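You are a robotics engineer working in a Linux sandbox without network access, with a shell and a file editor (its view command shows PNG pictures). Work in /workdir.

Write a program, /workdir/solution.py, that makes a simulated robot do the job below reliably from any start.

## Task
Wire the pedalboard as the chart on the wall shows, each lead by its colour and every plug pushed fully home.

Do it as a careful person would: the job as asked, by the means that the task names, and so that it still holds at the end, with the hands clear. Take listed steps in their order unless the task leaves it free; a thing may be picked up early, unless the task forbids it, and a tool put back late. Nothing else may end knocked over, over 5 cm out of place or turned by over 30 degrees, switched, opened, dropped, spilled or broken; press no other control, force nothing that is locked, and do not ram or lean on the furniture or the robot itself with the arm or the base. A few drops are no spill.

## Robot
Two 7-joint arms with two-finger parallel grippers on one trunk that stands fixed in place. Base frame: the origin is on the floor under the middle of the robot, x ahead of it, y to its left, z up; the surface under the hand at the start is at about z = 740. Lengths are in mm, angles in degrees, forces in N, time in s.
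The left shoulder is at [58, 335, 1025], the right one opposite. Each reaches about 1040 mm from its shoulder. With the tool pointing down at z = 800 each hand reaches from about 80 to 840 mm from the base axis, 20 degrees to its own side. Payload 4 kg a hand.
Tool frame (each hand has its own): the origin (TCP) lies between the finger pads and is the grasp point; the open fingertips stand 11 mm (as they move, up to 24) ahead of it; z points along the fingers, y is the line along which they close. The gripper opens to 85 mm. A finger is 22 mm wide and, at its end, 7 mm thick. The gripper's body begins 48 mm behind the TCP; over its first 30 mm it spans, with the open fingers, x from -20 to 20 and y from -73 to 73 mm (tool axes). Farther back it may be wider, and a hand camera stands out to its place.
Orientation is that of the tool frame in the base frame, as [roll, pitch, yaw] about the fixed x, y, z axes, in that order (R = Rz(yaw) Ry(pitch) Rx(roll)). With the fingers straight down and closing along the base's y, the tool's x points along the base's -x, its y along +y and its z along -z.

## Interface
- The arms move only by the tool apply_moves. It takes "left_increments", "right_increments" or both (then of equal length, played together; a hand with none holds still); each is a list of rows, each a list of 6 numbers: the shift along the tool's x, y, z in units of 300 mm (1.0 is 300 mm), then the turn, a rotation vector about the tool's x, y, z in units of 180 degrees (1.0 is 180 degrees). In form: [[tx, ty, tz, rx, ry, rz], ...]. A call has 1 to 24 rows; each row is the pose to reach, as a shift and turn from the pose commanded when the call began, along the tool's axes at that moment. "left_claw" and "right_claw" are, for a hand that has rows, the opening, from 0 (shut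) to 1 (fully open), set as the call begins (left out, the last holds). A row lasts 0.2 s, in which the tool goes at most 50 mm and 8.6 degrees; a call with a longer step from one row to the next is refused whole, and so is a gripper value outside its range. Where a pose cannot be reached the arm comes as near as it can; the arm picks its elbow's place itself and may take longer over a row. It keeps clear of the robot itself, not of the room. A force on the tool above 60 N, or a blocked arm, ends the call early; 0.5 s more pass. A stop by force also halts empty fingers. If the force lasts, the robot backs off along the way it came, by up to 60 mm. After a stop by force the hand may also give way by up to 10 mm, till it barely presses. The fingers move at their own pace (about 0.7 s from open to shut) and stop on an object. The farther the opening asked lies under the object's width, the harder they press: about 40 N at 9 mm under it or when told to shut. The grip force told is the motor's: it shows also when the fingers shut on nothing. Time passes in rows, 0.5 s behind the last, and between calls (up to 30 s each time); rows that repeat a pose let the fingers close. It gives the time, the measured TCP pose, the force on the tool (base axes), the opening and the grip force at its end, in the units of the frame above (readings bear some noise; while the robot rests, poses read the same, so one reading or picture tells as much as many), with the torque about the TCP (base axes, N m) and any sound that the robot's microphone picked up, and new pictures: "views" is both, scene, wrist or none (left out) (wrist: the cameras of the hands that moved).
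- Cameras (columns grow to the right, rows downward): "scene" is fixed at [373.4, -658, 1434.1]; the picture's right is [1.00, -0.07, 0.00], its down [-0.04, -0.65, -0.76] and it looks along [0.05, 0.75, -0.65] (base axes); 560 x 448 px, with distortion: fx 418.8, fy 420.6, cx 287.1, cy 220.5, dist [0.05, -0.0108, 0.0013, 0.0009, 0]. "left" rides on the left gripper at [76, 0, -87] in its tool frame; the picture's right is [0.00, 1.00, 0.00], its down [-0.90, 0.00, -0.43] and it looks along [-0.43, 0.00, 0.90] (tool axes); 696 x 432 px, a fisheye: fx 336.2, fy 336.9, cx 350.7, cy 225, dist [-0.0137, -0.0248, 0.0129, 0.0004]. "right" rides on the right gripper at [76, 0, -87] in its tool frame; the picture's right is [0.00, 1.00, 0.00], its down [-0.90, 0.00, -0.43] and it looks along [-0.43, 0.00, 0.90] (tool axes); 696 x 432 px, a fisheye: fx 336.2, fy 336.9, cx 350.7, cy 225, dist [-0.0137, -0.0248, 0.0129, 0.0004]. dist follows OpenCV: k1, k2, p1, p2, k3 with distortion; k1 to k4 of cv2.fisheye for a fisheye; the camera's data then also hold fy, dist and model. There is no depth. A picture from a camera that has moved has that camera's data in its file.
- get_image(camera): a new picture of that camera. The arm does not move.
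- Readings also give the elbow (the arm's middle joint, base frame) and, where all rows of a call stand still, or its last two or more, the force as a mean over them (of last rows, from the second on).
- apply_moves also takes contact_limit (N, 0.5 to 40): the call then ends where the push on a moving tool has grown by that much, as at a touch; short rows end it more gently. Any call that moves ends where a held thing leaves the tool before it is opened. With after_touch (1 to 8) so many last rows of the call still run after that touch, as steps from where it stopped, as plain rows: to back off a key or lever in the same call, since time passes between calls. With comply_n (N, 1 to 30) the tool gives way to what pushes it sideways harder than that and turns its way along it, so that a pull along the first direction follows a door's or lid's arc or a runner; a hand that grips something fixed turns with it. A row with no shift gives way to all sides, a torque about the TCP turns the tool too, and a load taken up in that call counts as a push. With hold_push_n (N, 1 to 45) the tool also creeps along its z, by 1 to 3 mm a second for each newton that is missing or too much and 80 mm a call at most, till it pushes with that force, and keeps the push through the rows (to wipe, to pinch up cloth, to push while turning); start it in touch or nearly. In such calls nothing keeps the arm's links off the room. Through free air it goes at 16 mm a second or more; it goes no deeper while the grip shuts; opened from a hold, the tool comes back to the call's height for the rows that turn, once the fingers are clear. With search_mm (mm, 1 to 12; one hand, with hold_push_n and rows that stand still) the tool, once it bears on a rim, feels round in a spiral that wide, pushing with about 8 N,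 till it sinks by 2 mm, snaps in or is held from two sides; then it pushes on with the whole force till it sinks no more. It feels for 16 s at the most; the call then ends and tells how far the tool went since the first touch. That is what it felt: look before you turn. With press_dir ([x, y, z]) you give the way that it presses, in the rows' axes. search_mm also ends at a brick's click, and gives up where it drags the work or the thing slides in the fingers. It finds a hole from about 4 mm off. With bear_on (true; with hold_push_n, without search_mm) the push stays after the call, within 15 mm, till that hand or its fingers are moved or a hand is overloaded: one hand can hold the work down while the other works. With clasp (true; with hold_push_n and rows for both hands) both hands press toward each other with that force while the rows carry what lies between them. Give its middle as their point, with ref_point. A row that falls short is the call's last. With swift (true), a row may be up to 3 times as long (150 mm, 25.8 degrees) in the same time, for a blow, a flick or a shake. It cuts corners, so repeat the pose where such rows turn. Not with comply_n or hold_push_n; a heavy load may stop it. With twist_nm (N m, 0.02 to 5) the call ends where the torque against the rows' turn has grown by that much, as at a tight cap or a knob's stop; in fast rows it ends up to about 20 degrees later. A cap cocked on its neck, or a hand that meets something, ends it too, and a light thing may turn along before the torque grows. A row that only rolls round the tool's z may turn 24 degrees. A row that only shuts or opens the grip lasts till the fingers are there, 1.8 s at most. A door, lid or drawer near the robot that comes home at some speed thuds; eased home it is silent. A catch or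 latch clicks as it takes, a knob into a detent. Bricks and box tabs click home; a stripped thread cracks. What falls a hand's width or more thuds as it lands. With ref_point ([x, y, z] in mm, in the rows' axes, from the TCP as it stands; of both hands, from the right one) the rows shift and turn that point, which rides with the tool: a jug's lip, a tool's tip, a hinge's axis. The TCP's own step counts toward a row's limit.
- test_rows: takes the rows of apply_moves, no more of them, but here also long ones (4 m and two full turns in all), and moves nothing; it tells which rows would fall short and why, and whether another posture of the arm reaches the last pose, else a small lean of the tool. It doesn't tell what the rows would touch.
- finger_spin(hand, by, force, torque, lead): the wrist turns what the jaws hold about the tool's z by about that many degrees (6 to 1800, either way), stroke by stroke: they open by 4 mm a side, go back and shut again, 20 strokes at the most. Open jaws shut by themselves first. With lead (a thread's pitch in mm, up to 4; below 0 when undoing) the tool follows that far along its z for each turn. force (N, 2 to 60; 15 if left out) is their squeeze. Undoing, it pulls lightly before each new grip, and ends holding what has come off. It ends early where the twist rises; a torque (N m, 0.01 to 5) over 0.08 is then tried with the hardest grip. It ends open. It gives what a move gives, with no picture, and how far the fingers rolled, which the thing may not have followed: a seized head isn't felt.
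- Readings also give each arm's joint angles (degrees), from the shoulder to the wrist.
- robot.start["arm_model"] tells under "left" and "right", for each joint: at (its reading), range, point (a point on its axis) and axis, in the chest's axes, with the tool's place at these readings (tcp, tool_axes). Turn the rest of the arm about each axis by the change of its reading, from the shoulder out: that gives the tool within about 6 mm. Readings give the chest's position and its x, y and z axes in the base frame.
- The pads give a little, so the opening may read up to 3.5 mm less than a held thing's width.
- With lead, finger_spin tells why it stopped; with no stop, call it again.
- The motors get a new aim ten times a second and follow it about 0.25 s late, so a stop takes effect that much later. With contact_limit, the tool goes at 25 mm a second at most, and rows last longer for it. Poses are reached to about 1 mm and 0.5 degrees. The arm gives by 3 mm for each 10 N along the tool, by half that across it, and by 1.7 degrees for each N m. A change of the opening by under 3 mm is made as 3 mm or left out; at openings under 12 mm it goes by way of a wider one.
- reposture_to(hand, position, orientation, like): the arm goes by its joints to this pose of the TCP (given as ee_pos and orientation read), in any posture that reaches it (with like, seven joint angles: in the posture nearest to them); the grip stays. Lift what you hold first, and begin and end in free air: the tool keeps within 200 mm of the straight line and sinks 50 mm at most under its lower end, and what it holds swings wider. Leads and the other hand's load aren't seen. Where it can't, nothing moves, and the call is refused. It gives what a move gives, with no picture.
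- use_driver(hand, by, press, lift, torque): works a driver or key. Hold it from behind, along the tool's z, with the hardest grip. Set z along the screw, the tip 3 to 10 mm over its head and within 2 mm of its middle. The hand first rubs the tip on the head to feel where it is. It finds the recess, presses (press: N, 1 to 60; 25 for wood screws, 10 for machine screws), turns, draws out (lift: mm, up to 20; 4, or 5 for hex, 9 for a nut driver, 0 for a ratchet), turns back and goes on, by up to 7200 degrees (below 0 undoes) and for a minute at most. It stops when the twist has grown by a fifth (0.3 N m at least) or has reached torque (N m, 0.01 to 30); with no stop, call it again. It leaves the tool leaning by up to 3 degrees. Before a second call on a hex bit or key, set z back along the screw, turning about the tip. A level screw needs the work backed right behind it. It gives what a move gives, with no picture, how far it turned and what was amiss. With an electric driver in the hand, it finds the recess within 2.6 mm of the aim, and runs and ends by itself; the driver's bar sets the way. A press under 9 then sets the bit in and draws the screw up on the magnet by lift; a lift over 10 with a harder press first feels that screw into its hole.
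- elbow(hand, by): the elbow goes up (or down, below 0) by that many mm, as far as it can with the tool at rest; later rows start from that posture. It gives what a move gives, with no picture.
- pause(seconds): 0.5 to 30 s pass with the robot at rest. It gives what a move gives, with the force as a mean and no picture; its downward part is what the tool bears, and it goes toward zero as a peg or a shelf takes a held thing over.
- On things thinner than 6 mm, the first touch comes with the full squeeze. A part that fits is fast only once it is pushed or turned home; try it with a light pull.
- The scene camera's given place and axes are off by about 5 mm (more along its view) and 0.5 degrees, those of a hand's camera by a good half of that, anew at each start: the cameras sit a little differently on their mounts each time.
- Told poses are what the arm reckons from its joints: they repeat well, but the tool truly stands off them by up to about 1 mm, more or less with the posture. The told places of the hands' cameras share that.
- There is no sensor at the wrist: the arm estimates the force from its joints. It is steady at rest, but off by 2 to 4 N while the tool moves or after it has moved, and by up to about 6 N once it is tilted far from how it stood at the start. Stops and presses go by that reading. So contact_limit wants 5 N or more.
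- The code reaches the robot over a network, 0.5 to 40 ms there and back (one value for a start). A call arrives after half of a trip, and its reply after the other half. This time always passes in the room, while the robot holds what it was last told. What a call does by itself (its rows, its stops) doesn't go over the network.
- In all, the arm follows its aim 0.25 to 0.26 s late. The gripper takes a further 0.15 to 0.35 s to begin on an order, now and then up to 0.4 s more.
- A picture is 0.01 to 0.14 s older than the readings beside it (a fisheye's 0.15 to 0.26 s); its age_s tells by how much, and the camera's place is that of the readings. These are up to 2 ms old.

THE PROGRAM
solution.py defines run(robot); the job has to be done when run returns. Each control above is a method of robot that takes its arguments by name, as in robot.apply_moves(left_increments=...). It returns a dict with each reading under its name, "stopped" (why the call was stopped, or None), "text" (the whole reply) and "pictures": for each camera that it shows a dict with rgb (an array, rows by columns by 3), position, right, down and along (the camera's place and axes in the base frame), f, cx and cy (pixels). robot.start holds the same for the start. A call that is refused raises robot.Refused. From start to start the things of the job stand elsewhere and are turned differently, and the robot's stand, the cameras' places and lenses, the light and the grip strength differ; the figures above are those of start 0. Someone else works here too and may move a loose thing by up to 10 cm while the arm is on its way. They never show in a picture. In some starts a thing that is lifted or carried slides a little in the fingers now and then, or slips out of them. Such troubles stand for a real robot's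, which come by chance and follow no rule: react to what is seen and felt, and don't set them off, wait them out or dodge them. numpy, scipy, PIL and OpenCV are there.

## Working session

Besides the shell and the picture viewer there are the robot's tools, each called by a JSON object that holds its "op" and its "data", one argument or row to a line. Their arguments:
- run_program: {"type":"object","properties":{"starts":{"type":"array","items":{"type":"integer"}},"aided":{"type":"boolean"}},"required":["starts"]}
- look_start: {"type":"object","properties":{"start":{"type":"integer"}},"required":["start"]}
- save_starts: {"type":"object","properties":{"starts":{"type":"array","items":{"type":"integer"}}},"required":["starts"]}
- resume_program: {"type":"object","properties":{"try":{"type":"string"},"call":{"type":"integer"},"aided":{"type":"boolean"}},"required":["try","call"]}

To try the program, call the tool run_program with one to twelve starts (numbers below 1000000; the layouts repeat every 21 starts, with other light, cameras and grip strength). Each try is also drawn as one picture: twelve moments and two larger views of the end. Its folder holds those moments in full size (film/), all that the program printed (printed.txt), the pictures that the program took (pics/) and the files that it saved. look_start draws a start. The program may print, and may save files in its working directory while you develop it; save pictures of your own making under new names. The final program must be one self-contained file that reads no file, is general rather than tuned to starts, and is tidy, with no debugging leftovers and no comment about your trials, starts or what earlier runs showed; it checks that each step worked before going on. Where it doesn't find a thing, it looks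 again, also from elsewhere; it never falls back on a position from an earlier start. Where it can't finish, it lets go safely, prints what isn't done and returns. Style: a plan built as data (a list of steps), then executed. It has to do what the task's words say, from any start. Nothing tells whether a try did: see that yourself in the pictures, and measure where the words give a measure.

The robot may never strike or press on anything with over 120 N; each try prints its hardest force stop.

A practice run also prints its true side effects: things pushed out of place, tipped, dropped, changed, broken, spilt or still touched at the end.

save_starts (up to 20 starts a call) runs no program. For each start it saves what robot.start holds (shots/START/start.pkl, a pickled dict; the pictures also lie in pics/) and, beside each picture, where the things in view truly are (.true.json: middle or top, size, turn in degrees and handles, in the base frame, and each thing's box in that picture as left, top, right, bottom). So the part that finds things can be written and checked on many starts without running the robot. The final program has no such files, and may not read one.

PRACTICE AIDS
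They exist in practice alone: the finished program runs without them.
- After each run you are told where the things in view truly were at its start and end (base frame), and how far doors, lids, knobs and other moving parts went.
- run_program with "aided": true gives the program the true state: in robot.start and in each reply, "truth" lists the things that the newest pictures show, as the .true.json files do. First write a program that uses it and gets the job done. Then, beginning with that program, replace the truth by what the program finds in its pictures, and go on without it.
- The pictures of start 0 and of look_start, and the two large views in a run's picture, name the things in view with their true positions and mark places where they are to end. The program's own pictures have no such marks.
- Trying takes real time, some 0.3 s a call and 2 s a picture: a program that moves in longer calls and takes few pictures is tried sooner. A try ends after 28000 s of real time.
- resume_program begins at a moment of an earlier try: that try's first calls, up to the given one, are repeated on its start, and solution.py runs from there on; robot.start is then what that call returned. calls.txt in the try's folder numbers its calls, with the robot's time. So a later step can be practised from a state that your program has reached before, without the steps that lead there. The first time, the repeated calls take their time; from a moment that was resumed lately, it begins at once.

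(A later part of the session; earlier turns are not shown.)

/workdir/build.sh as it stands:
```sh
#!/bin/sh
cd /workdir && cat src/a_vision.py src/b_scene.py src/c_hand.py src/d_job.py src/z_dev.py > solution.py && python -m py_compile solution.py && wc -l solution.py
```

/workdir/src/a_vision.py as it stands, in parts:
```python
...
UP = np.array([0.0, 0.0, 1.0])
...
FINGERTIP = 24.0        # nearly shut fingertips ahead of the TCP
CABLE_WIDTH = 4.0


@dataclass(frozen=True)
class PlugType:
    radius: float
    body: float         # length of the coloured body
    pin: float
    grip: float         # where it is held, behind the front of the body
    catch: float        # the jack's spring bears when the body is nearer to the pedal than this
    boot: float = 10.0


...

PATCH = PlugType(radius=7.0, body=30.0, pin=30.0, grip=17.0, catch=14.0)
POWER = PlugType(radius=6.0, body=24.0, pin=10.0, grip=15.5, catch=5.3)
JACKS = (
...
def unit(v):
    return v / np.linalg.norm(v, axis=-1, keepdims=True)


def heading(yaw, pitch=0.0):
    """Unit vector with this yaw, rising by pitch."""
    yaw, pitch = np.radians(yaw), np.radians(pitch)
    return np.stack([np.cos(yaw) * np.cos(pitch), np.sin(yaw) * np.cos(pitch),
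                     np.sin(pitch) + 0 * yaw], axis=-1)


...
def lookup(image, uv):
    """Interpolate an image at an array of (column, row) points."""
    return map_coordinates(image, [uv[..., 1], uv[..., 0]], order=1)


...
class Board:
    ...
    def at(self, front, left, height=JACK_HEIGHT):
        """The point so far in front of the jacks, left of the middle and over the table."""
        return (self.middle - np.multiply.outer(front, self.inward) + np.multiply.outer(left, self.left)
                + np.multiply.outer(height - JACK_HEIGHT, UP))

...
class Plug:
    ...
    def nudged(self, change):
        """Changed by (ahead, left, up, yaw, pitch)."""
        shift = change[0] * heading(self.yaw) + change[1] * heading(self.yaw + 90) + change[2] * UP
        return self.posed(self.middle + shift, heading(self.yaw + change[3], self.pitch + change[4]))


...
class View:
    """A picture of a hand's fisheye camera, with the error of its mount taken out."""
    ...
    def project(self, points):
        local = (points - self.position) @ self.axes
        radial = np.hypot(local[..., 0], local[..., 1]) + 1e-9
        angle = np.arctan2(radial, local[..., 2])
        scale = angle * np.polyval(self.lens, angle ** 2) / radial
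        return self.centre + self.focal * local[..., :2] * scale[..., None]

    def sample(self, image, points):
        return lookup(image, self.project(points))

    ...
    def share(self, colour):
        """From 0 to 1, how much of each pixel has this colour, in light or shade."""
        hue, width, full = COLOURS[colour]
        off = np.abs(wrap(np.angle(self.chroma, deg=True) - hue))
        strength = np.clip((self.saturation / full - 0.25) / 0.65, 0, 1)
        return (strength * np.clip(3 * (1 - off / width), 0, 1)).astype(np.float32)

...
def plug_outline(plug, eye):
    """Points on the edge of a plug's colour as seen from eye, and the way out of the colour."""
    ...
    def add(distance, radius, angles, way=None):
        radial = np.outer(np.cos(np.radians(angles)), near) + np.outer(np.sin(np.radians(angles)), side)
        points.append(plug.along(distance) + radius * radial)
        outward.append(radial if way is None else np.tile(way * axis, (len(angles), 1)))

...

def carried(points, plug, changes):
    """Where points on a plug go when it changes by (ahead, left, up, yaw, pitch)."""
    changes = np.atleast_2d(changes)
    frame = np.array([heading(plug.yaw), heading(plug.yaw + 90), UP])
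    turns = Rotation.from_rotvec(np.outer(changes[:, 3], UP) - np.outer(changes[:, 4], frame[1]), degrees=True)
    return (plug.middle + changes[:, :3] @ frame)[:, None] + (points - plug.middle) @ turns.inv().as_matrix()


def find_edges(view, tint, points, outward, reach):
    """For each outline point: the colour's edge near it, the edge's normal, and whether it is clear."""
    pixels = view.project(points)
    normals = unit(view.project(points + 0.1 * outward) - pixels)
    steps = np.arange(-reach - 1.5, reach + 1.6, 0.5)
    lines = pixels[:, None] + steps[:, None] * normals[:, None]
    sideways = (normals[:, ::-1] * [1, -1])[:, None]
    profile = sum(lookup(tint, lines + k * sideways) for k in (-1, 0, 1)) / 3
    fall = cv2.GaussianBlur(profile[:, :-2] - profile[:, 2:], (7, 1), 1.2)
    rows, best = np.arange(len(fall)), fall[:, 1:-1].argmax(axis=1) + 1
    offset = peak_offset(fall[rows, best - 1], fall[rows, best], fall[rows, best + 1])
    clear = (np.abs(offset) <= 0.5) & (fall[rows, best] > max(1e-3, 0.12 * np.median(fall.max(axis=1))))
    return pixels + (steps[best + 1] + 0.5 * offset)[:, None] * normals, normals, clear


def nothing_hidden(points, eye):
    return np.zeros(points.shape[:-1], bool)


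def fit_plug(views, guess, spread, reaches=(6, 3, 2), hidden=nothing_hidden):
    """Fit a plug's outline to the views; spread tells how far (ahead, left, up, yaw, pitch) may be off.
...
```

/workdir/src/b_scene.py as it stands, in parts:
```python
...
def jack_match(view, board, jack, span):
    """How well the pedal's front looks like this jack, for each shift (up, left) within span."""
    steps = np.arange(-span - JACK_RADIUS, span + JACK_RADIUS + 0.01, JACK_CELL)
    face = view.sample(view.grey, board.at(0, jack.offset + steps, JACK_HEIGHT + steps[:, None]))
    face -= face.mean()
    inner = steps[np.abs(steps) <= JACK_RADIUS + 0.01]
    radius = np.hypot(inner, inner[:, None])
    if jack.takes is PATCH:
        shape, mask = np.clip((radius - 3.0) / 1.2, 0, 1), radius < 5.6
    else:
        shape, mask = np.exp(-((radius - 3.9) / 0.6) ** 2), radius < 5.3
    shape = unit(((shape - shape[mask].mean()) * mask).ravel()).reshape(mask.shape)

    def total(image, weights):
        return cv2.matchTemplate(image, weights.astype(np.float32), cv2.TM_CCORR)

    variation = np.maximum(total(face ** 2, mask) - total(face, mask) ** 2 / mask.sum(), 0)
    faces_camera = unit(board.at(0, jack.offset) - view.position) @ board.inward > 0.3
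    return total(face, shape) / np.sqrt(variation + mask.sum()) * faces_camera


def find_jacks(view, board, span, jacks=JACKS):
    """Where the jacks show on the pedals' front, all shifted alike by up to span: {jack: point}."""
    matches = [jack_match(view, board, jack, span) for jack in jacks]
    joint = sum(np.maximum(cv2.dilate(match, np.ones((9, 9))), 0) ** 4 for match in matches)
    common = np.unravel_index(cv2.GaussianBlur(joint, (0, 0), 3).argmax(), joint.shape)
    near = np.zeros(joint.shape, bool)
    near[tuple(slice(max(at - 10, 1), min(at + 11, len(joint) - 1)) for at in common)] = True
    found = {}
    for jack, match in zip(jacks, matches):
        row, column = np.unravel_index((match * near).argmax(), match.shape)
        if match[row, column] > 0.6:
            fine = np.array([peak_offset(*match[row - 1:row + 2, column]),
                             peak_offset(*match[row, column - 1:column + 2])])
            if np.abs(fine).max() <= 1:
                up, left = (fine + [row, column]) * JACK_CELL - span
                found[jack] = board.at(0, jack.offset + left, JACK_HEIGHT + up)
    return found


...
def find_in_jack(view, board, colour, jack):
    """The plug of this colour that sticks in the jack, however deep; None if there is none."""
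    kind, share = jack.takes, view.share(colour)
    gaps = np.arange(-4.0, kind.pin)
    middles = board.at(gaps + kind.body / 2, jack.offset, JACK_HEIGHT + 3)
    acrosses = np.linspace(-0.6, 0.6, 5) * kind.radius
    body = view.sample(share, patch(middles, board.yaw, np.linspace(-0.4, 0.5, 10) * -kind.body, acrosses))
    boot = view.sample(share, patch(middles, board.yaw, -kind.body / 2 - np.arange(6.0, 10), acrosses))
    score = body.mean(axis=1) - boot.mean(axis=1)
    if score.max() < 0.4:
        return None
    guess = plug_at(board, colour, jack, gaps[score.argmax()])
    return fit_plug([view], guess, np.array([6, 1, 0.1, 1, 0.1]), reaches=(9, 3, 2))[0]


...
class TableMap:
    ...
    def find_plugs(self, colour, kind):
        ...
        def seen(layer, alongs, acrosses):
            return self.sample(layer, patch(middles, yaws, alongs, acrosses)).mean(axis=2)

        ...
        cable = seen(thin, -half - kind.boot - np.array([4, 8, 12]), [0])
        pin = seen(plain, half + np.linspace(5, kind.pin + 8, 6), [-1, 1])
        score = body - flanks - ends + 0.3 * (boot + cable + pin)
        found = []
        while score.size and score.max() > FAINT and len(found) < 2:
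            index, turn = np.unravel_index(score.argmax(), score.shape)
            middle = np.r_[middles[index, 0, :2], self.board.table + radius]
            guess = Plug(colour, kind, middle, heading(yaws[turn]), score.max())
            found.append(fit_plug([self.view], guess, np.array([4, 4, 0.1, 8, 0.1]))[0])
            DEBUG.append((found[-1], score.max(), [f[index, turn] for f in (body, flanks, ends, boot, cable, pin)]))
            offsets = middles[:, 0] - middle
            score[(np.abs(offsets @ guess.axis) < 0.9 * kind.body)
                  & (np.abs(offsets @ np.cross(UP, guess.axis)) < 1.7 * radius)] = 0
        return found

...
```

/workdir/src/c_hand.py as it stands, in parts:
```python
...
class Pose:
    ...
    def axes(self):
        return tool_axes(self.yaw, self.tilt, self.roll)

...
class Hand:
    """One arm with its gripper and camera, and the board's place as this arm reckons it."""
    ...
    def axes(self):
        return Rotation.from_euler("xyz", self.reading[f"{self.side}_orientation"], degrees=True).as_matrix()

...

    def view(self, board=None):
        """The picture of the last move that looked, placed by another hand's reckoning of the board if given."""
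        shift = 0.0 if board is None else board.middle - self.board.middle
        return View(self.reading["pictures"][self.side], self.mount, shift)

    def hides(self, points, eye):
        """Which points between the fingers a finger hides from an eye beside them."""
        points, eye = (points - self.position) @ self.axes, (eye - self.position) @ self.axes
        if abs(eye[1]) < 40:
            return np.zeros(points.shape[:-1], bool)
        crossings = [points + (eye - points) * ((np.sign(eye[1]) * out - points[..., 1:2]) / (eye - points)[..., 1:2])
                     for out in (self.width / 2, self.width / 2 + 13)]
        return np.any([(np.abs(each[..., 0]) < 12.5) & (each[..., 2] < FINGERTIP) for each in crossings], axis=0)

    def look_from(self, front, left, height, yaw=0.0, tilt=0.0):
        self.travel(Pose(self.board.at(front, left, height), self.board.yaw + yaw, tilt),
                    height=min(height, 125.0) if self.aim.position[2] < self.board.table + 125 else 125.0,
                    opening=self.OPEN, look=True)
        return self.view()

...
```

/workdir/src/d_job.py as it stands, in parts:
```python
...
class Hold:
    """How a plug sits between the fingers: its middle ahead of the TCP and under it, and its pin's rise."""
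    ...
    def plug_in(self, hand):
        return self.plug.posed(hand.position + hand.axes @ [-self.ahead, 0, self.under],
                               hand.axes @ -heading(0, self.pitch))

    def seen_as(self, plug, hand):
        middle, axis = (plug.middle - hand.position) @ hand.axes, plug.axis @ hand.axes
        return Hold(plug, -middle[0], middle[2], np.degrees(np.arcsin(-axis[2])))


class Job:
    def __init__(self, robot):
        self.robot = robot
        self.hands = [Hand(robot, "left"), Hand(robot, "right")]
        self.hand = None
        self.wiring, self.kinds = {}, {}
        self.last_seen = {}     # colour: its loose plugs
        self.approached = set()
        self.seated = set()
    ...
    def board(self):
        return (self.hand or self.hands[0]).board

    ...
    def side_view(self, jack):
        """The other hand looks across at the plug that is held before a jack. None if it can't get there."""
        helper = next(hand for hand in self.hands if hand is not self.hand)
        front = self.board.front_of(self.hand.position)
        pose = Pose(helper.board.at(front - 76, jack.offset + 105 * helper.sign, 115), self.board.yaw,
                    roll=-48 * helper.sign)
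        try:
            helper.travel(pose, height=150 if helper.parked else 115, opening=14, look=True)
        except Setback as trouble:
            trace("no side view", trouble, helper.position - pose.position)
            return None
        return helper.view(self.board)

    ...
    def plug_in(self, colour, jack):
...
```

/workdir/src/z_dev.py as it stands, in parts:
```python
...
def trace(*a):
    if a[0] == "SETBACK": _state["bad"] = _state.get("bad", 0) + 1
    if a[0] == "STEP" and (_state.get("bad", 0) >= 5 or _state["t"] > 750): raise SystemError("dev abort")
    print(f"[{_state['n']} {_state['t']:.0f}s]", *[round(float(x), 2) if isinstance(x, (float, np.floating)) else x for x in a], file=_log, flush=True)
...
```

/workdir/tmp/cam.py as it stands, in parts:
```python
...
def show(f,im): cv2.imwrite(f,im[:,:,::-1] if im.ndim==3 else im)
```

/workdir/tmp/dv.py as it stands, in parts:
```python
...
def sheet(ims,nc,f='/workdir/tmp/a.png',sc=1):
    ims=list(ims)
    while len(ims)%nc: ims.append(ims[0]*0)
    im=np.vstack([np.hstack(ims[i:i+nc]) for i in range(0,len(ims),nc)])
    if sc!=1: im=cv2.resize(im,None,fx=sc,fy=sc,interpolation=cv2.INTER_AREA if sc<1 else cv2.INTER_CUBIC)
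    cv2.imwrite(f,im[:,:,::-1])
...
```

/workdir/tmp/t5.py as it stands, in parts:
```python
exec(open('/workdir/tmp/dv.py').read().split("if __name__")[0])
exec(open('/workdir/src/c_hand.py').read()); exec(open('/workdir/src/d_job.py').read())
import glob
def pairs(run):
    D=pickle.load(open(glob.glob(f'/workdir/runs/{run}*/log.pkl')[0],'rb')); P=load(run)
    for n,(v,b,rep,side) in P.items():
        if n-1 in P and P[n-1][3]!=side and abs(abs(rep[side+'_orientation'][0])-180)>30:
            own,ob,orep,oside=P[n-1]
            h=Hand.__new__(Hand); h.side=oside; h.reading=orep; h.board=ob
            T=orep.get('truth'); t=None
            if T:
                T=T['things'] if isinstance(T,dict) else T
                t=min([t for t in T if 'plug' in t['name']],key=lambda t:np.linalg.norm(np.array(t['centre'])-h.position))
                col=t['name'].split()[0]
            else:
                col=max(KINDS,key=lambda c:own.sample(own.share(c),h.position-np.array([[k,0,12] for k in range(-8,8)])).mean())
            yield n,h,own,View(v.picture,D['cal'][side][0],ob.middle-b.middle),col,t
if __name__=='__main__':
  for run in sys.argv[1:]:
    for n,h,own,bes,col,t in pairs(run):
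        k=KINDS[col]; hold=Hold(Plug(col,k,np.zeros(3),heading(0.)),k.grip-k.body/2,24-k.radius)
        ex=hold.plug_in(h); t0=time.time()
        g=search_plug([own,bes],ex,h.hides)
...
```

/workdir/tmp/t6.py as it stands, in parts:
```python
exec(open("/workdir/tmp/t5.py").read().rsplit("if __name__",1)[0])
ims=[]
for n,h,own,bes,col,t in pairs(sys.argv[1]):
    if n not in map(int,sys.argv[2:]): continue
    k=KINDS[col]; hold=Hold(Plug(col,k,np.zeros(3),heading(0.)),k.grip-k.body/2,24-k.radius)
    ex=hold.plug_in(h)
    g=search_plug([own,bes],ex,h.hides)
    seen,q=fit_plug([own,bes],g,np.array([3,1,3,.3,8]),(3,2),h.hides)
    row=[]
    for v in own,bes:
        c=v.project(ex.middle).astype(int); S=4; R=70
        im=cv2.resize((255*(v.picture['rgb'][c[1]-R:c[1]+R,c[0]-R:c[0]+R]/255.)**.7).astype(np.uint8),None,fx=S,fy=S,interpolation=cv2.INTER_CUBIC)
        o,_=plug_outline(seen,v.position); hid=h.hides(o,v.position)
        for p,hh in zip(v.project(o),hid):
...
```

View /workdir/tmp/a.png

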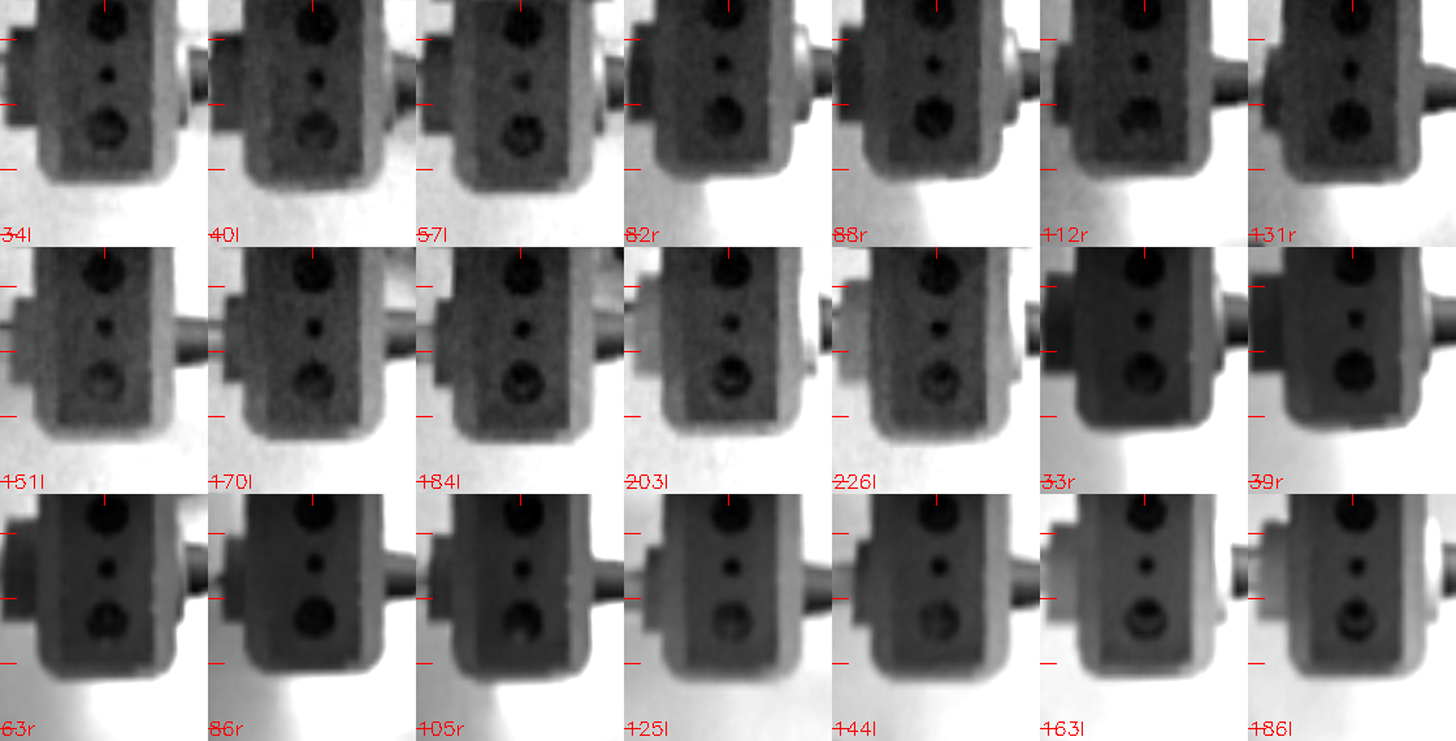

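```bash
cd /workdir && python - <<'E'
p='src/a_vision.py'; s=open(p).read()
s=s.replace('''@dataclass(frozen=True)
class Board:''','''def correlate(image, shape, mask):
    """Normalised correlation of the masked shape with each part of the image."""
    def total(layer, weights):
        return cv2.matchTemplate(layer, weights.astype(np.float32), cv2.TM_CCORR)

    image, shape = image - image.mean(), (shape - shape[mask].mean()) * mask
    variation = np.maximum(total(image ** 2, mask) - total(image, mask) ** 2 / mask.sum(), 0)
    return total(image, shape) / np.linalg.norm(shape) / np.sqrt(variation + mask.sum())


@dataclass(frozen=True)
class Board:''')
open(p,'w').write(s)
p='src/b_scene.py'; s=open(p).read()
a=s.index("    face -= face.mean()\n"); s=s.replace("    face -= face.mean()\n","")
a=s.index("    shape = unit(((shape - shape[mask]"); b=s.index("def find_jacks")
s=s[:a]+'''    faces_camera = unit(board.at(0, jack.offset) - view.position) @ board.inward > 0.3
    return correlate(face, shape, mask) * faces_camera


'''+s[b:]
open(p,'w').write(s)
p='src/c_hand.py'; s=open(p).read()
a=s.index("    def view(self, board=None):"); b=s.index("    def hides(")
s=s[:a]+'''    def view(self):
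        """The picture of the last move that looked."""
        return View(self.reading["pictures"][self.side], self.mount)

    def view_of(self, other):
        """The picture of another hand's finger, placed by that finger's screws; None if they don't show."""
        cell, span, picture = 0.25, 5.0, self.reading["pictures"][self.side]
        view = View(picture, self.mount, other.board.middle - self.board.middle)
        out = np.sign((view.position - other.position) @ other.axes[:, 1]) * (other.width / 2 + 7)
        x, z = np.meshgrid(np.arange(-6 - span, 6 + span + 0.01, cell), np.arange(-13 - span, 13 + span + 0.01, cell))
        face = view.sample(view.grey, other.position + np.dstack([x, out + 0 * x, SCREWS + z]) @ other.axes.T)
        inner = (slice(round(span / cell), -round(span / cell)),) * 2
        shape = np.clip(np.minimum(np.hypot(x, np.abs(z) - 8.3) - 2.6, np.hypot(x, z) - 0.8), 0, 1)[inner]
        match = correlate(face, shape, np.ones(shape.shape, bool))
        down, along = np.array(np.unravel_index(match.argmax(), match.shape)) * cell - span
        trace("screws", match.max(), down, along)
        shift = other.board.middle - self.board.middle - other.axes @ [along, 0, down]
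        return View(picture, self.mount, shift) if match.max() > 0.5 else None

'''+s[b:]
open(p,'w').write(s)
p='src/a_vision.py'; s=open(p).read()
s=s.replace("CABLE_WIDTH = 4.0\n","SCREWS = 7.0            # the middle of a finger's two screws ahead of the TCP\nCABLE_WIDTH = 4.0\n")
open(p,'w').write(s)
p='src/d_job.py'; s=open(p).read()
s=s.replace("return helper.view(self.board)","return helper.view_of(self.hand)")
open(p,'w').write(s)
p='tmp/t5.py'; s=open(p).read()
s=s.replace("            yield n,h,own,View(v.picture,D['cal'][side][0],ob.middle-b.middle),col,t","""            hp=Hand.__new__(Hand); hp.side=side; hp.reading=rep; hp.board=b; hp.mount=D['cal'][side][0]
            yield n,h,own,hp.view_of(h),col,t""").replace("import glob","import glob\ndef trace(*a): print(*[round(float(x),2) for x in a[1:]],end=' | ')")
open(p,'w').write(s)
E
python tmp/t5.py 012_start0 012_start5; python tmp/t6.py 012_start0 34 170 82 >/dev/null
```

```text
0.85 -1.75 0.5 | 34 gre l search [ 2.  18.5 -0. ] fit [ 1.9 18.8  0.7] q 0.8 c [ 12.   -0.5 -18.6] tipz -18.1 truth (array([ 11.3,   0.9, -17.3]), 90)
0.79 -1.25 0.75 | 40 gre l search [ 1.9 18.5  0. ] fit [ 2.  18.6  0.7] q 0.76 c [ 13.2  -0.5 -17.7] tipz -15.0 truth (array([ 12.2,   1. , -16.5]), 94)
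0.85 -0.75 0.5 | 57 gre l search [ 2.  18.5 -0. ] fit [ 1.8 18.8  0.8] q 0.73 c [ 11.8  -0.6 -18.7] tipz -18.3 truth (array([ 10.9,   1.1, -17.5]), 90)
0.86 -3.5 -0.75 | 82 gre r search [ 0.5 17.   8. ] fit [ 0.9 16.9  5.9] q 0.75 c [ 10.9   0.1 -15.8] tipz -12.1 truth (array([ 11.2,  -0.2, -16.9]), 90)
0.88 -3.25 -0.5 | 88 gre r search [ 0.5 16.9  4. ] fit [ 0.8 16.6  5.7] q 0.68 c [ 11.4   0.2 -15.1] tipz -10.0 truth (array([ 11.4,   0.4, -16.1]), 93)
0.82 -3.5 -0.5 | 112 pur r search [ 3.5 18.   4. ] fit [ 3.5 17.9  3.2] q 0.79 c [  3.5  -0.3 -17.9] tipz -16.7 truth (array([  2.3,   0.2, -17.6]), 90)
0.86 -2.5 -0.25 | 131 pur r search [ 3.5 18.   4. ] fit [ 3.5 18.   3.2] q 0.89 c [  3.4  -0.3 -18. ] tipz -16.9 truth (array([  2.3,  -0.5, -18.6]), 90)
0.73 -1.0 0.0 | 151 ora l search [ 3.5 19.5 -0. ] fit [ 3.2 19.   2. ] q 1.0 c [  3.2  -0.6 -19. ] tipz -18.1 truth (array([  3. ,   0.4, -18.4]), 90)
0.8 -0.75 0.25 | 170 ora l search [ 3.5 18.   0. ] fit [ 2.7 17.9  0.4] q 0.9 c [  2.8  -0.3 -17.9] tipz -17.6 truth (array([  2. ,   0.9, -18.3]), 89)
0.83 -0.5 0.25 | 184 ora l search [ 2. 18. -0.] fit [ 2.2 17.9 -1. ] q 0.88 c [  2.2  -0.4 -17.9] tipz -18.2 truth (array([  2.3,   0.7, -17.9]), 87)
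0.86 -1.5 0.5 | 203 yel l search [ 0.5 18.5 -0. ] fit [ 0.7 17.7  1.3] q 0.86 c [ 10.8  -0.4 -17.4] tipz -16.5 truth (array([ 10.7,   0.5, -17.4]), 90)
0.82 -0.75 0.5 | 226 yel l search [ 2.  18.5  0. ] fit [ 1.6 17.7  1.3] q 0.85 c [ 11.6  -0.5 -17.5] tipz -16.6 truth (array([ 10.8,   1. , -16.8]), 90)
0.83 -2.0 0.0 | 33 gre r search [ 2.  18.5 -0. ] fit [ 2.1 18.1  0.6] q 0.74 c [ 12.   -0.2 -18. ] tipz -17.7 truth (array([ 11.5,   0.2, -17.5]), 90)
0.88 -2.25 0.25 | 39 gre r search [ 1.9 18.5 -0. ] fit [ 2.3 18.4  0.6] q 0.76 c [ 13.4  -0.4 -17.5] tipz -15.0 truth (array([ 12.4,   0.1, -16.9]), 94)
0.86 -1.75 0.5 | 63 gre r search [ 2.  18.5 -0. ] fit [ 2.2 17.9  1.9] q 0.75 c [ 12.2  -0.3 -17.5] tipz -16.4 truth (array([ 11.9,  -0.4, -18. ]), 90)
0.89 -2.5 0.25 | 86 pur r search [ 3.5 18.   4. ] fit [ 3.5 18.5  2.3] q 0.8 c [  3.5  -0.1 -18.5] tipz -17.6 truth (array([  2.2,   0.3, -18.3]), 90)
0.81 -2.0 0.5 | 105 pur r search [ 3.5 18.   4. ] fit [ 3.7 18.3  3.5] q 0.71 c [  3.7  -0.1 -18.3] tipz -17.0 truth (array([  2.8,   0.4, -18.7]), 92)
0.77 -2.0 0.5 | 125 ora l search [ 3.5 19.5  4. ] fit [ 3.2 19.   3.9] q 0.89 c [  3.2   0.3 -19. ] tipz -17.6 truth (array([  2.1,   0. , -19.4]), 90)
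0.76 -2.0 0.5 | 144 ora l search [ 3.5 18.   4. ] fit [ 3.  18.2  3.7] q 0.86 c [  3.    0.5 -18.2] tipz -16.8 truth (array([  1.8,   0.3, -18.2]), 90)
0.87 -2.25 0.25 | 163 yel l search [ 2.  18.5  0. ] fit [ 2.5 18.4  2.1] q 0.75 c [ 12.6   0.1 -18.1] tipz -16.7 truth (array([ 11.5,   0.2, -17.2]), 90)
0.85 -2.0 0.5 | 186 yel l search [ 2.  18.5 -0. ] fit [ 2.1 18.   2.1] q 0.81 c [ 12.1   0.6 -17.6] tipz -16.4 truth (array([ 11.6,  -0.4, -17.3]), 90)
```

View /workdir/tmp/a.png

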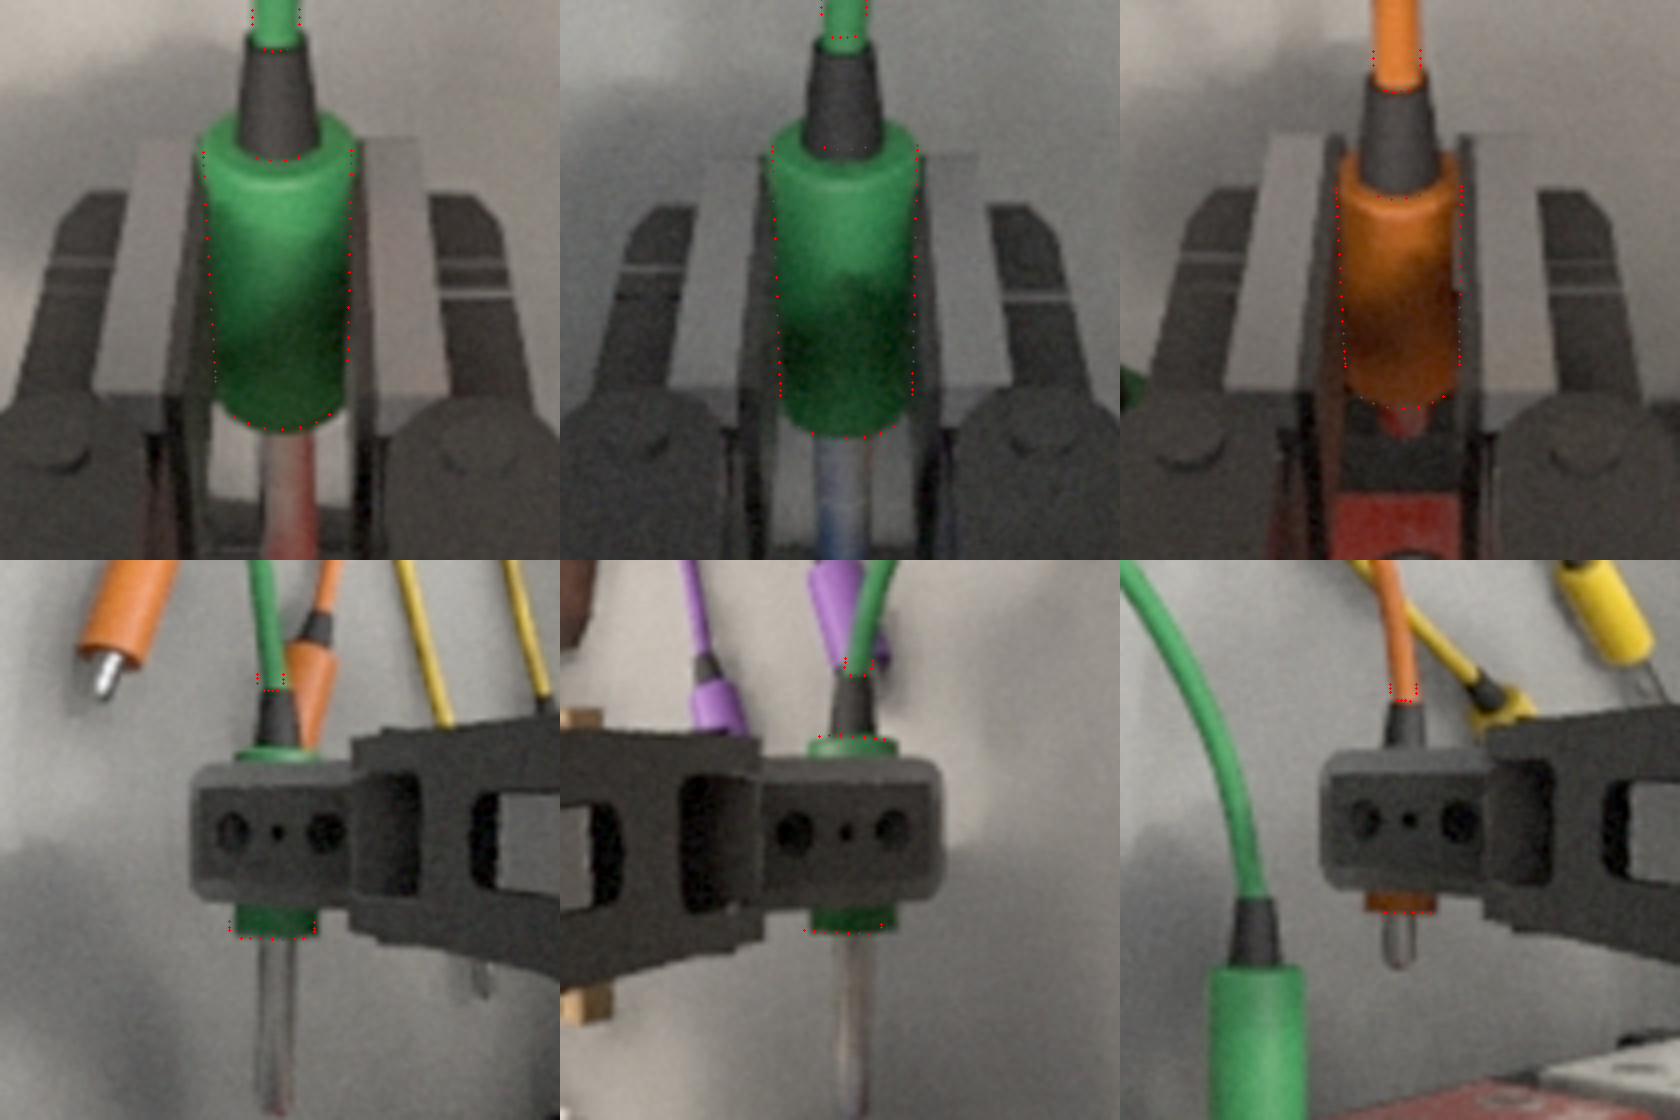

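```bash
cd /workdir && python - <<'E'
p='src/a_vision.py'; s=open(p).read()
s=s.replace("    pin: float\n","    pin: float\n    pin_radius: float\n")
s=s.replace("pin=30.0, grip","pin=30.0, pin_radius=3.1, grip").replace("pin=10.0, grip","pin=10.0, pin_radius=2.5, grip")
a=s.index("def nothing_hidden")
s=s[:a]+'''def fit_plug(view, guess, spread, reaches=(6, 3, 2)):
    """Fit a plug's outline to a view; spread tells how far (ahead, left, up, yaw, pitch) may be off."""
    tint, change = view.tint(guess.colour), np.zeros(5)
    for reach in reaches:
        start = guess.nudged(change)
        points, outward = plug_outline(start, view.position)
        edges, normals, clear = find_edges(view, tint, points, outward, reach)

        def misses(trial):
            step, blur = trial[:5], trial[5]
            gaps = ((view.project(carried(points, start, step)) - edges) * normals).sum(axis=1)
            return np.r_[gaps[clear] - blur, 0.6 * (change + step) / spread, blur]

        change = change + least_squares(misses, np.zeros(6), loss="soft_l1", f_scale=0.5, max_nfev=25).x[:5]
    return guess.nudged(change)
'''
a=s.index("def carried("); b=s.index("def find_edges")
s=s[:a]+'''def carried(points, plug, change):
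    """Where points on a plug go when it changes by (ahead, left, up, yaw, pitch)."""
    turn = Rotation.from_rotvec(change[3] * UP - change[4] * heading(plug.yaw + 90), degrees=True)
    return plug.nudged(change).middle + turn.apply(points - plug.middle)


'''+s[b:]
open(p,'w').write(s)

p='src/b_scene.py'; s=open(p).read()
s=s.replace("fit_plug([view], guess, np.array([6, 1, 0.1, 1, 0.1]), reaches=(9, 3, 2))[0]","fit_plug(view, guess, [6, 1, 0.1, 1, 0.1], reaches=(9, 3, 2))")
s=s.replace("fit_plug([self.view], guess, np.array([4, 4, 0.1, 8, 0.1]))[0]","fit_plug(self.view, guess, [4, 4, 0.1, 8, 0.1])")
open(p,'w').write(s)

p='src/c_hand.py'; s=open(p).read()
a=s.index("    def hides("); b=s.index("    def look_from")
s=s[:a]+s[b:]
open(p,'w').write(s)

p='src/d_job.py'; s=open(p).read()
a=s.index("    def seen_as("); b=s.index("class Job:")
s=s[:a]+'''    def seen_in(self, view, hand):
        """The hold as a view from the side shows it; None if the plug doesn't show beside the finger."""
        kind, cell, corner = self.plug.kind, 0.25, np.array([-45.0, -15.0])
        aheads, unders = np.meshgrid(np.arange(corner[0], 65, cell), np.arange(corner[1], 55, cell))
        pixels = view.project(hand.position + np.dstack([-aheads, 0 * aheads, unders]) @ hand.axes.T)
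        shows = (np.abs(aheads) > 12.2) | (unders > FINGERTIP + 5)
        coloured = (lookup(view.share(self.plug.colour), pixels) - 0.5) * shows
        light = np.dstack([np.log(lookup(layer, pixels) + 10) for layer in np.moveaxis(view.balanced, 2, 0)])
        steps = np.gradient(cv2.GaussianBlur(light, (0, 0), sigmaX=5, sigmaY=1), cell, axis=0)
        edges = np.tanh(np.linalg.norm(steps, axis=2) / 0.3) * shows

        sight = (view.position - hand.position) @ hand.axes - [0, 0, self.under]
        half, tail, slant = kind.body / 2, -kind.body / 2 - kind.boot, np.hypot(*sight[1:]) / abs(sight[1])

        def grid(alongs, radii):
            return np.add.outer(alongs, 1j * slant * np.r_[radii, np.negative(radii)]).ravel()

        boot = np.arange(1.0, kind.boot)
        boot_edges = -half - boot + 1j * slant * (3.6 - 0.1 * boot)
        parts = ((coloured, 0.3, grid(np.arange(0.4 - half, half, 0.8), np.arange(kind.radius - 0.3, 0, -0.6))),
                 (coloured, 0.5, grid(tail - np.array([0.5, 1.3, 2.1]), [0.4, 1.0, 1.6])),
                 (np.maximum(coloured, 0), -0.5, grid(np.r_[tail + boot, half + np.arange(1, 4)], [0.5, 1.5])),
                 (edges, 0.5, grid(half + np.arange(1.5, kind.pin - 2), [kind.pin_radius])),
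                 (edges, 0.7, np.r_[boot_edges, boot_edges.conj()]))

        best = np.array([self.ahead, self.under, self.pitch])
        for spans, strides in (((10, 10, 36), (1, 1, 3)), ((1, 1, 3), (0.25, 0.25, 0.5))):
            trials = best + list(product(*(np.arange(-span, span + 0.01, by) for span, by in zip(spans, strides))))
            score = -np.abs(trials - [self.ahead, self.under, self.pitch]) @ [0.2, 0.2, 0.1]
            for layer, weight, points in parts:
                places = trials[:, :1] + 1j * trials[:, 1:2] + points * np.exp(-1j * np.radians(trials[:, 2:]))
                score += weight * lookup(layer, (np.dstack([places.real, places.imag]) - corner) / cell).sum(axis=1)
            best = trials[score.argmax()]
        trace("score", score.max())
        return Hold(self.plug, *best) if score.max() > 6 else None


'''+s[b:]
open(p,'w').write(s)

p='tmp/t5.py'; s=open(p).read()
a=s.index("        ex=hold.plug_in(h); t0")
s=s[:a]+'''        t0=time.time(); b=hold.seen_in(bes,h); seen=b.plug_in(h)
        print(n,col[:3],h.side[0],'fit',np.array([b.ahead,b.under,b.pitch]).round(1),'c',((seen.tip+seen.tail)/2-h.position).round(1),'tipz',round((seen.tip-h.position)[2],1),'truth',t and ((np.array(t['centre'])-h.position).round(1),t['tilt']),round(time.time()-t0,1))
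        c=bes.project(seen.middle).astype(int); S=3; R=75; v=bes
        im=cv2.resize((255*(v.picture['rgb'][c[1]-R:c[1]+R,c[0]-45:c[0]+45]/255.)**.7).astype(np.uint8),None,fx=S,fy=S,interpolation=cv2.INTER_CUBIC)
        o=np.vstack([plug_outline(seen,v.position)[0],seen.along(k.body/2+np.arange(2,k.pin+.1,2))])
        for p in v.project(o): cv2.circle(im,((p-c+[45,R]+.5)*S-.5).round().astype(int).tolist(),1,(255,0,0),-1)
        cv2.putText(im,str(n),(5,22),0,.8,(255,255,0),2); ims.append(im)
  sheet(ims,7,sc=.85)
'''
s=s.replace("if __name__=='__main__':\n","if __name__=='__main__':\n  ims=[]\n")
open(p,'w').write(s)
E
python tmp/t5.py 012_start0 012_start5
```

```text
0.85 -1.75 0.5 | 46.22 | 34 gre l fit [ 1.5 18.2  0. ] c [ 11.5   0.  -18.2] tipz -18.2 truth (array([ 11.3,   0.9, -17.3]), 90) 0.7Traceback (most recent call last):
  File "/workdir/tmp/t5.py", line 28, in <module>
    im=cv2.resize((255*(v.picture['rgb'][c[1]-R:c[1]+R,c[0]-45:c[0]+45]/255.)**.7).astype(np.uint8),None,fx=S,fy=S,interpolation=cv2.INTER_CUBIC)
cv2.error: OpenCV(4.12.0) /io/opencv/modules/imgproc/src/resize.cpp:4208: error: (-215:Assertion failed) !ssize.empty() in function 'resize'
```

View /workdir/tmp/a.png

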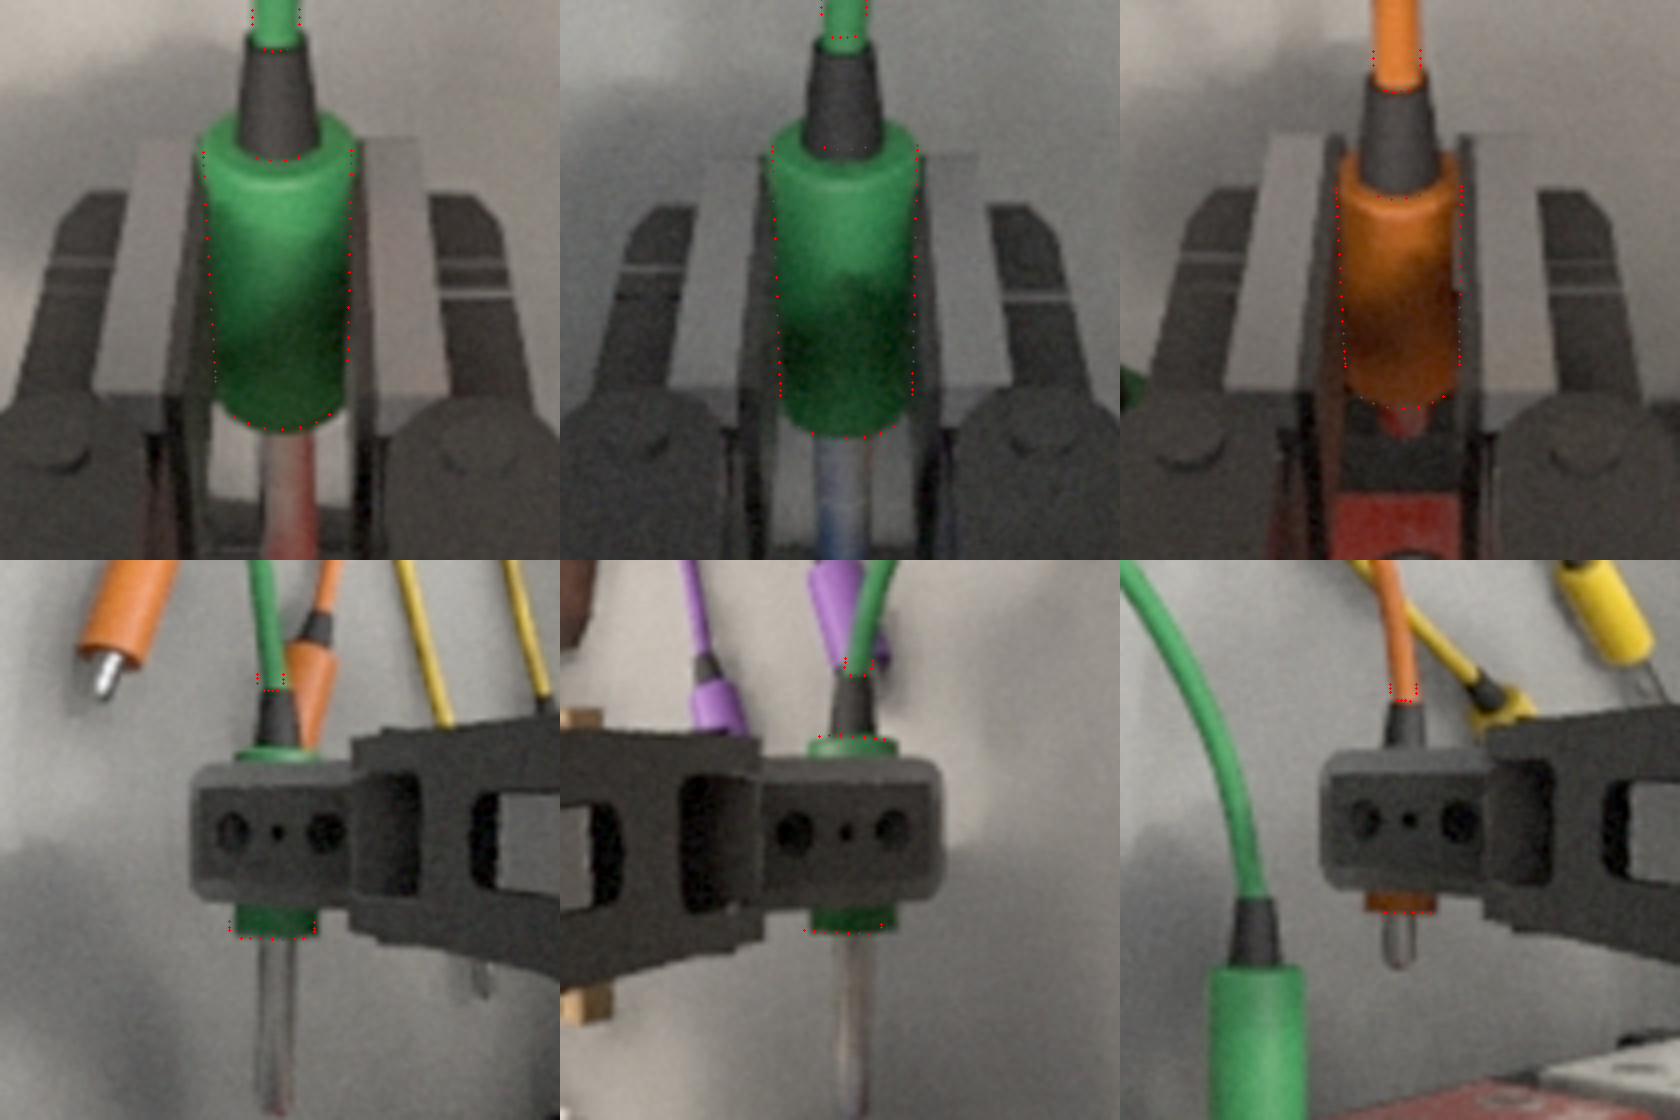

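```bash
cd /workdir && sed -i 's/S=3; R=75; v=bes/S=3; R=75; v=bes; c[1]=max(c[1],R)/' tmp/t5.py && python tmp/t5.py 012_start0 012_start5 && echo ok
```

```text
0.85 -1.75 0.5 | 46.22 | 34 gre l fit [ 1.5 18.2  0. ] c [ 11.5   0.  -18.2] tipz -18.2 truth (array([ 11.3,   0.9, -17.3]), 90) 0.7
0.79 -1.25 0.75 | 48.16 | 40 gre l fit [ 2.  18.5  0. ] c [ 13.2  -0.  -17.7] tipz -15.4 truth (array([ 12.2,   1. , -16.5]), 94) 0.4
0.85 -0.75 0.5 | 45.88 | 57 gre l fit [ 1.8 18.5  0. ] c [ 11.7  -0.  -18.5] tipz -18.6 truth (array([ 10.9,   1.1, -17.5]), 90) 0.4
0.86 -3.5 -0.75 | 36.25 | 82 gre r fit [ 0.8 18.8  1. ] c [ 10.8  -0.2 -18.6] tipz -17.9 truth (array([ 11.2,  -0.2, -16.9]), 90) 0.4
0.88 -3.25 -0.5 | 45.73 | 88 gre r fit [ 0.8 18.8  1.5] c [ 11.6   0.  -18. ] tipz -15.5 truth (array([ 11.4,   0.4, -16.1]), 93) 0.6
0.82 -3.5 -0.5 | 18.54 | 112 pur r fit [ 1.8 19.5  0.5] c [  1.8   0.  -19.5] tipz -19.3 truth (array([  2.3,   0.2, -17.6]), 90) 0.3
0.86 -2.5 -0.25 | 19.69 | 131 pur r fit [ 1.8 19.2  1. ] c [  1.7   0.  -19.3] tipz -18.9 truth (array([  2.3,  -0.5, -18.6]), 90) 0.3
0.73 -1.0 0.0 | 25.02 | 151 ora l fit [ 2.8 19.8  0. ] c [  2.8  -0.  -19.7] tipz -19.7 truth (array([  3. ,   0.4, -18.4]), 90) 0.3
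0.8 -0.75 0.25 | 25.63 | 170 ora l fit [ 2.5 18.5 -1.5] c [  2.6   0.  -18.5] tipz -19.0 truth (array([  2. ,   0.9, -18.3]), 89) 0.3
0.83 -0.5 0.25 | 22.04 | 184 ora l fit [ 1.8 18.5 -2. ] c [  1.8  -0.  -18.5] tipz -19.2 truth (array([  2.3,   0.7, -17.9]), 87) 0.3
0.86 -1.5 0.5 | 51.27 | 203 yel l fit [ 0.8 18.5  0.5] c [ 10.8   0.1 -18.4] tipz -17.9 truth (array([ 10.7,   0.5, -17.4]), 90) 0.5
0.82 -0.75 0.5 | 50.19 | 226 yel l fit [ 1.2 18.2  0. ] c [ 11.2   0.1 -18.2] tipz -18.2 truth (array([ 10.8,   1. , -16.8]), 90) 0.5
0.83 -2.0 0.0 | 37.37 | 33 gre r fit [ 1.8 18.8 -0.5] c [ 11.7   0.  -18.9] tipz -19.2 truth (array([ 11.5,   0.2, -17.5]), 90) 0.5
0.88 -2.25 0.25 | 35.62 | 39 gre r fit [ 1.2 18.5  0. ] c [ 12.4   0.1 -17.8] tipz -15.6 truth (array([ 12.4,   0.1, -16.9]), 94) 0.5
0.86 -1.75 0.5 | 42.59 | 63 gre r fit [ 2.  18.2  0.5] c [ 12.   -0.1 -18.2] tipz -17.9 truth (array([ 11.9,  -0.4, -18. ]), 90) 0.5
0.89 -2.5 0.25 | 20.41 | 86 pur r fit [ 2.5 19.   1. ] c [  2.5   0.  -19. ] tipz -18.6 truth (array([  2.2,   0.3, -18.3]), 90) 0.3
0.81 -2.0 0.5 | 20.13 | 105 pur r fit [ 2.8 19.2  0.5] c [  2.7  -0.  -19.2] tipz -19.1 truth (array([  2.8,   0.4, -18.7]), 92) 0.3
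0.77 -2.0 0.5 | 23.23 | 125 ora l fit [ 2.2 20.8  0.5] c [  2.2  -0.  -20.8] tipz -20.6 truth (array([  2.1,   0. , -19.4]), 90) 0.3
0.76 -2.0 0.5 | 22.57 | 144 ora l fit [ 1.8 19.5  0.5] c [  1.7   0.  -19.5] tipz -19.3 truth (array([  1.8,   0.3, -18.2]), 90) 0.4
0.87 -2.25 0.25 | 49.46 | 163 yel l fit [ 1.5 19.   0. ] c [ 11.5   0.  -19. ] tipz -18.9 truth (array([ 11.5,   0.2, -17.2]), 90) 0.5
0.85 -2.0 0.5 | 47.24 | 186 yel l fit [ 0.8 18.2  0.5] c [ 10.7   0.  -18.2] tipz -17.9 truth (array([ 11.6,  -0.4, -17.3]), 90) 0.4
ok
```

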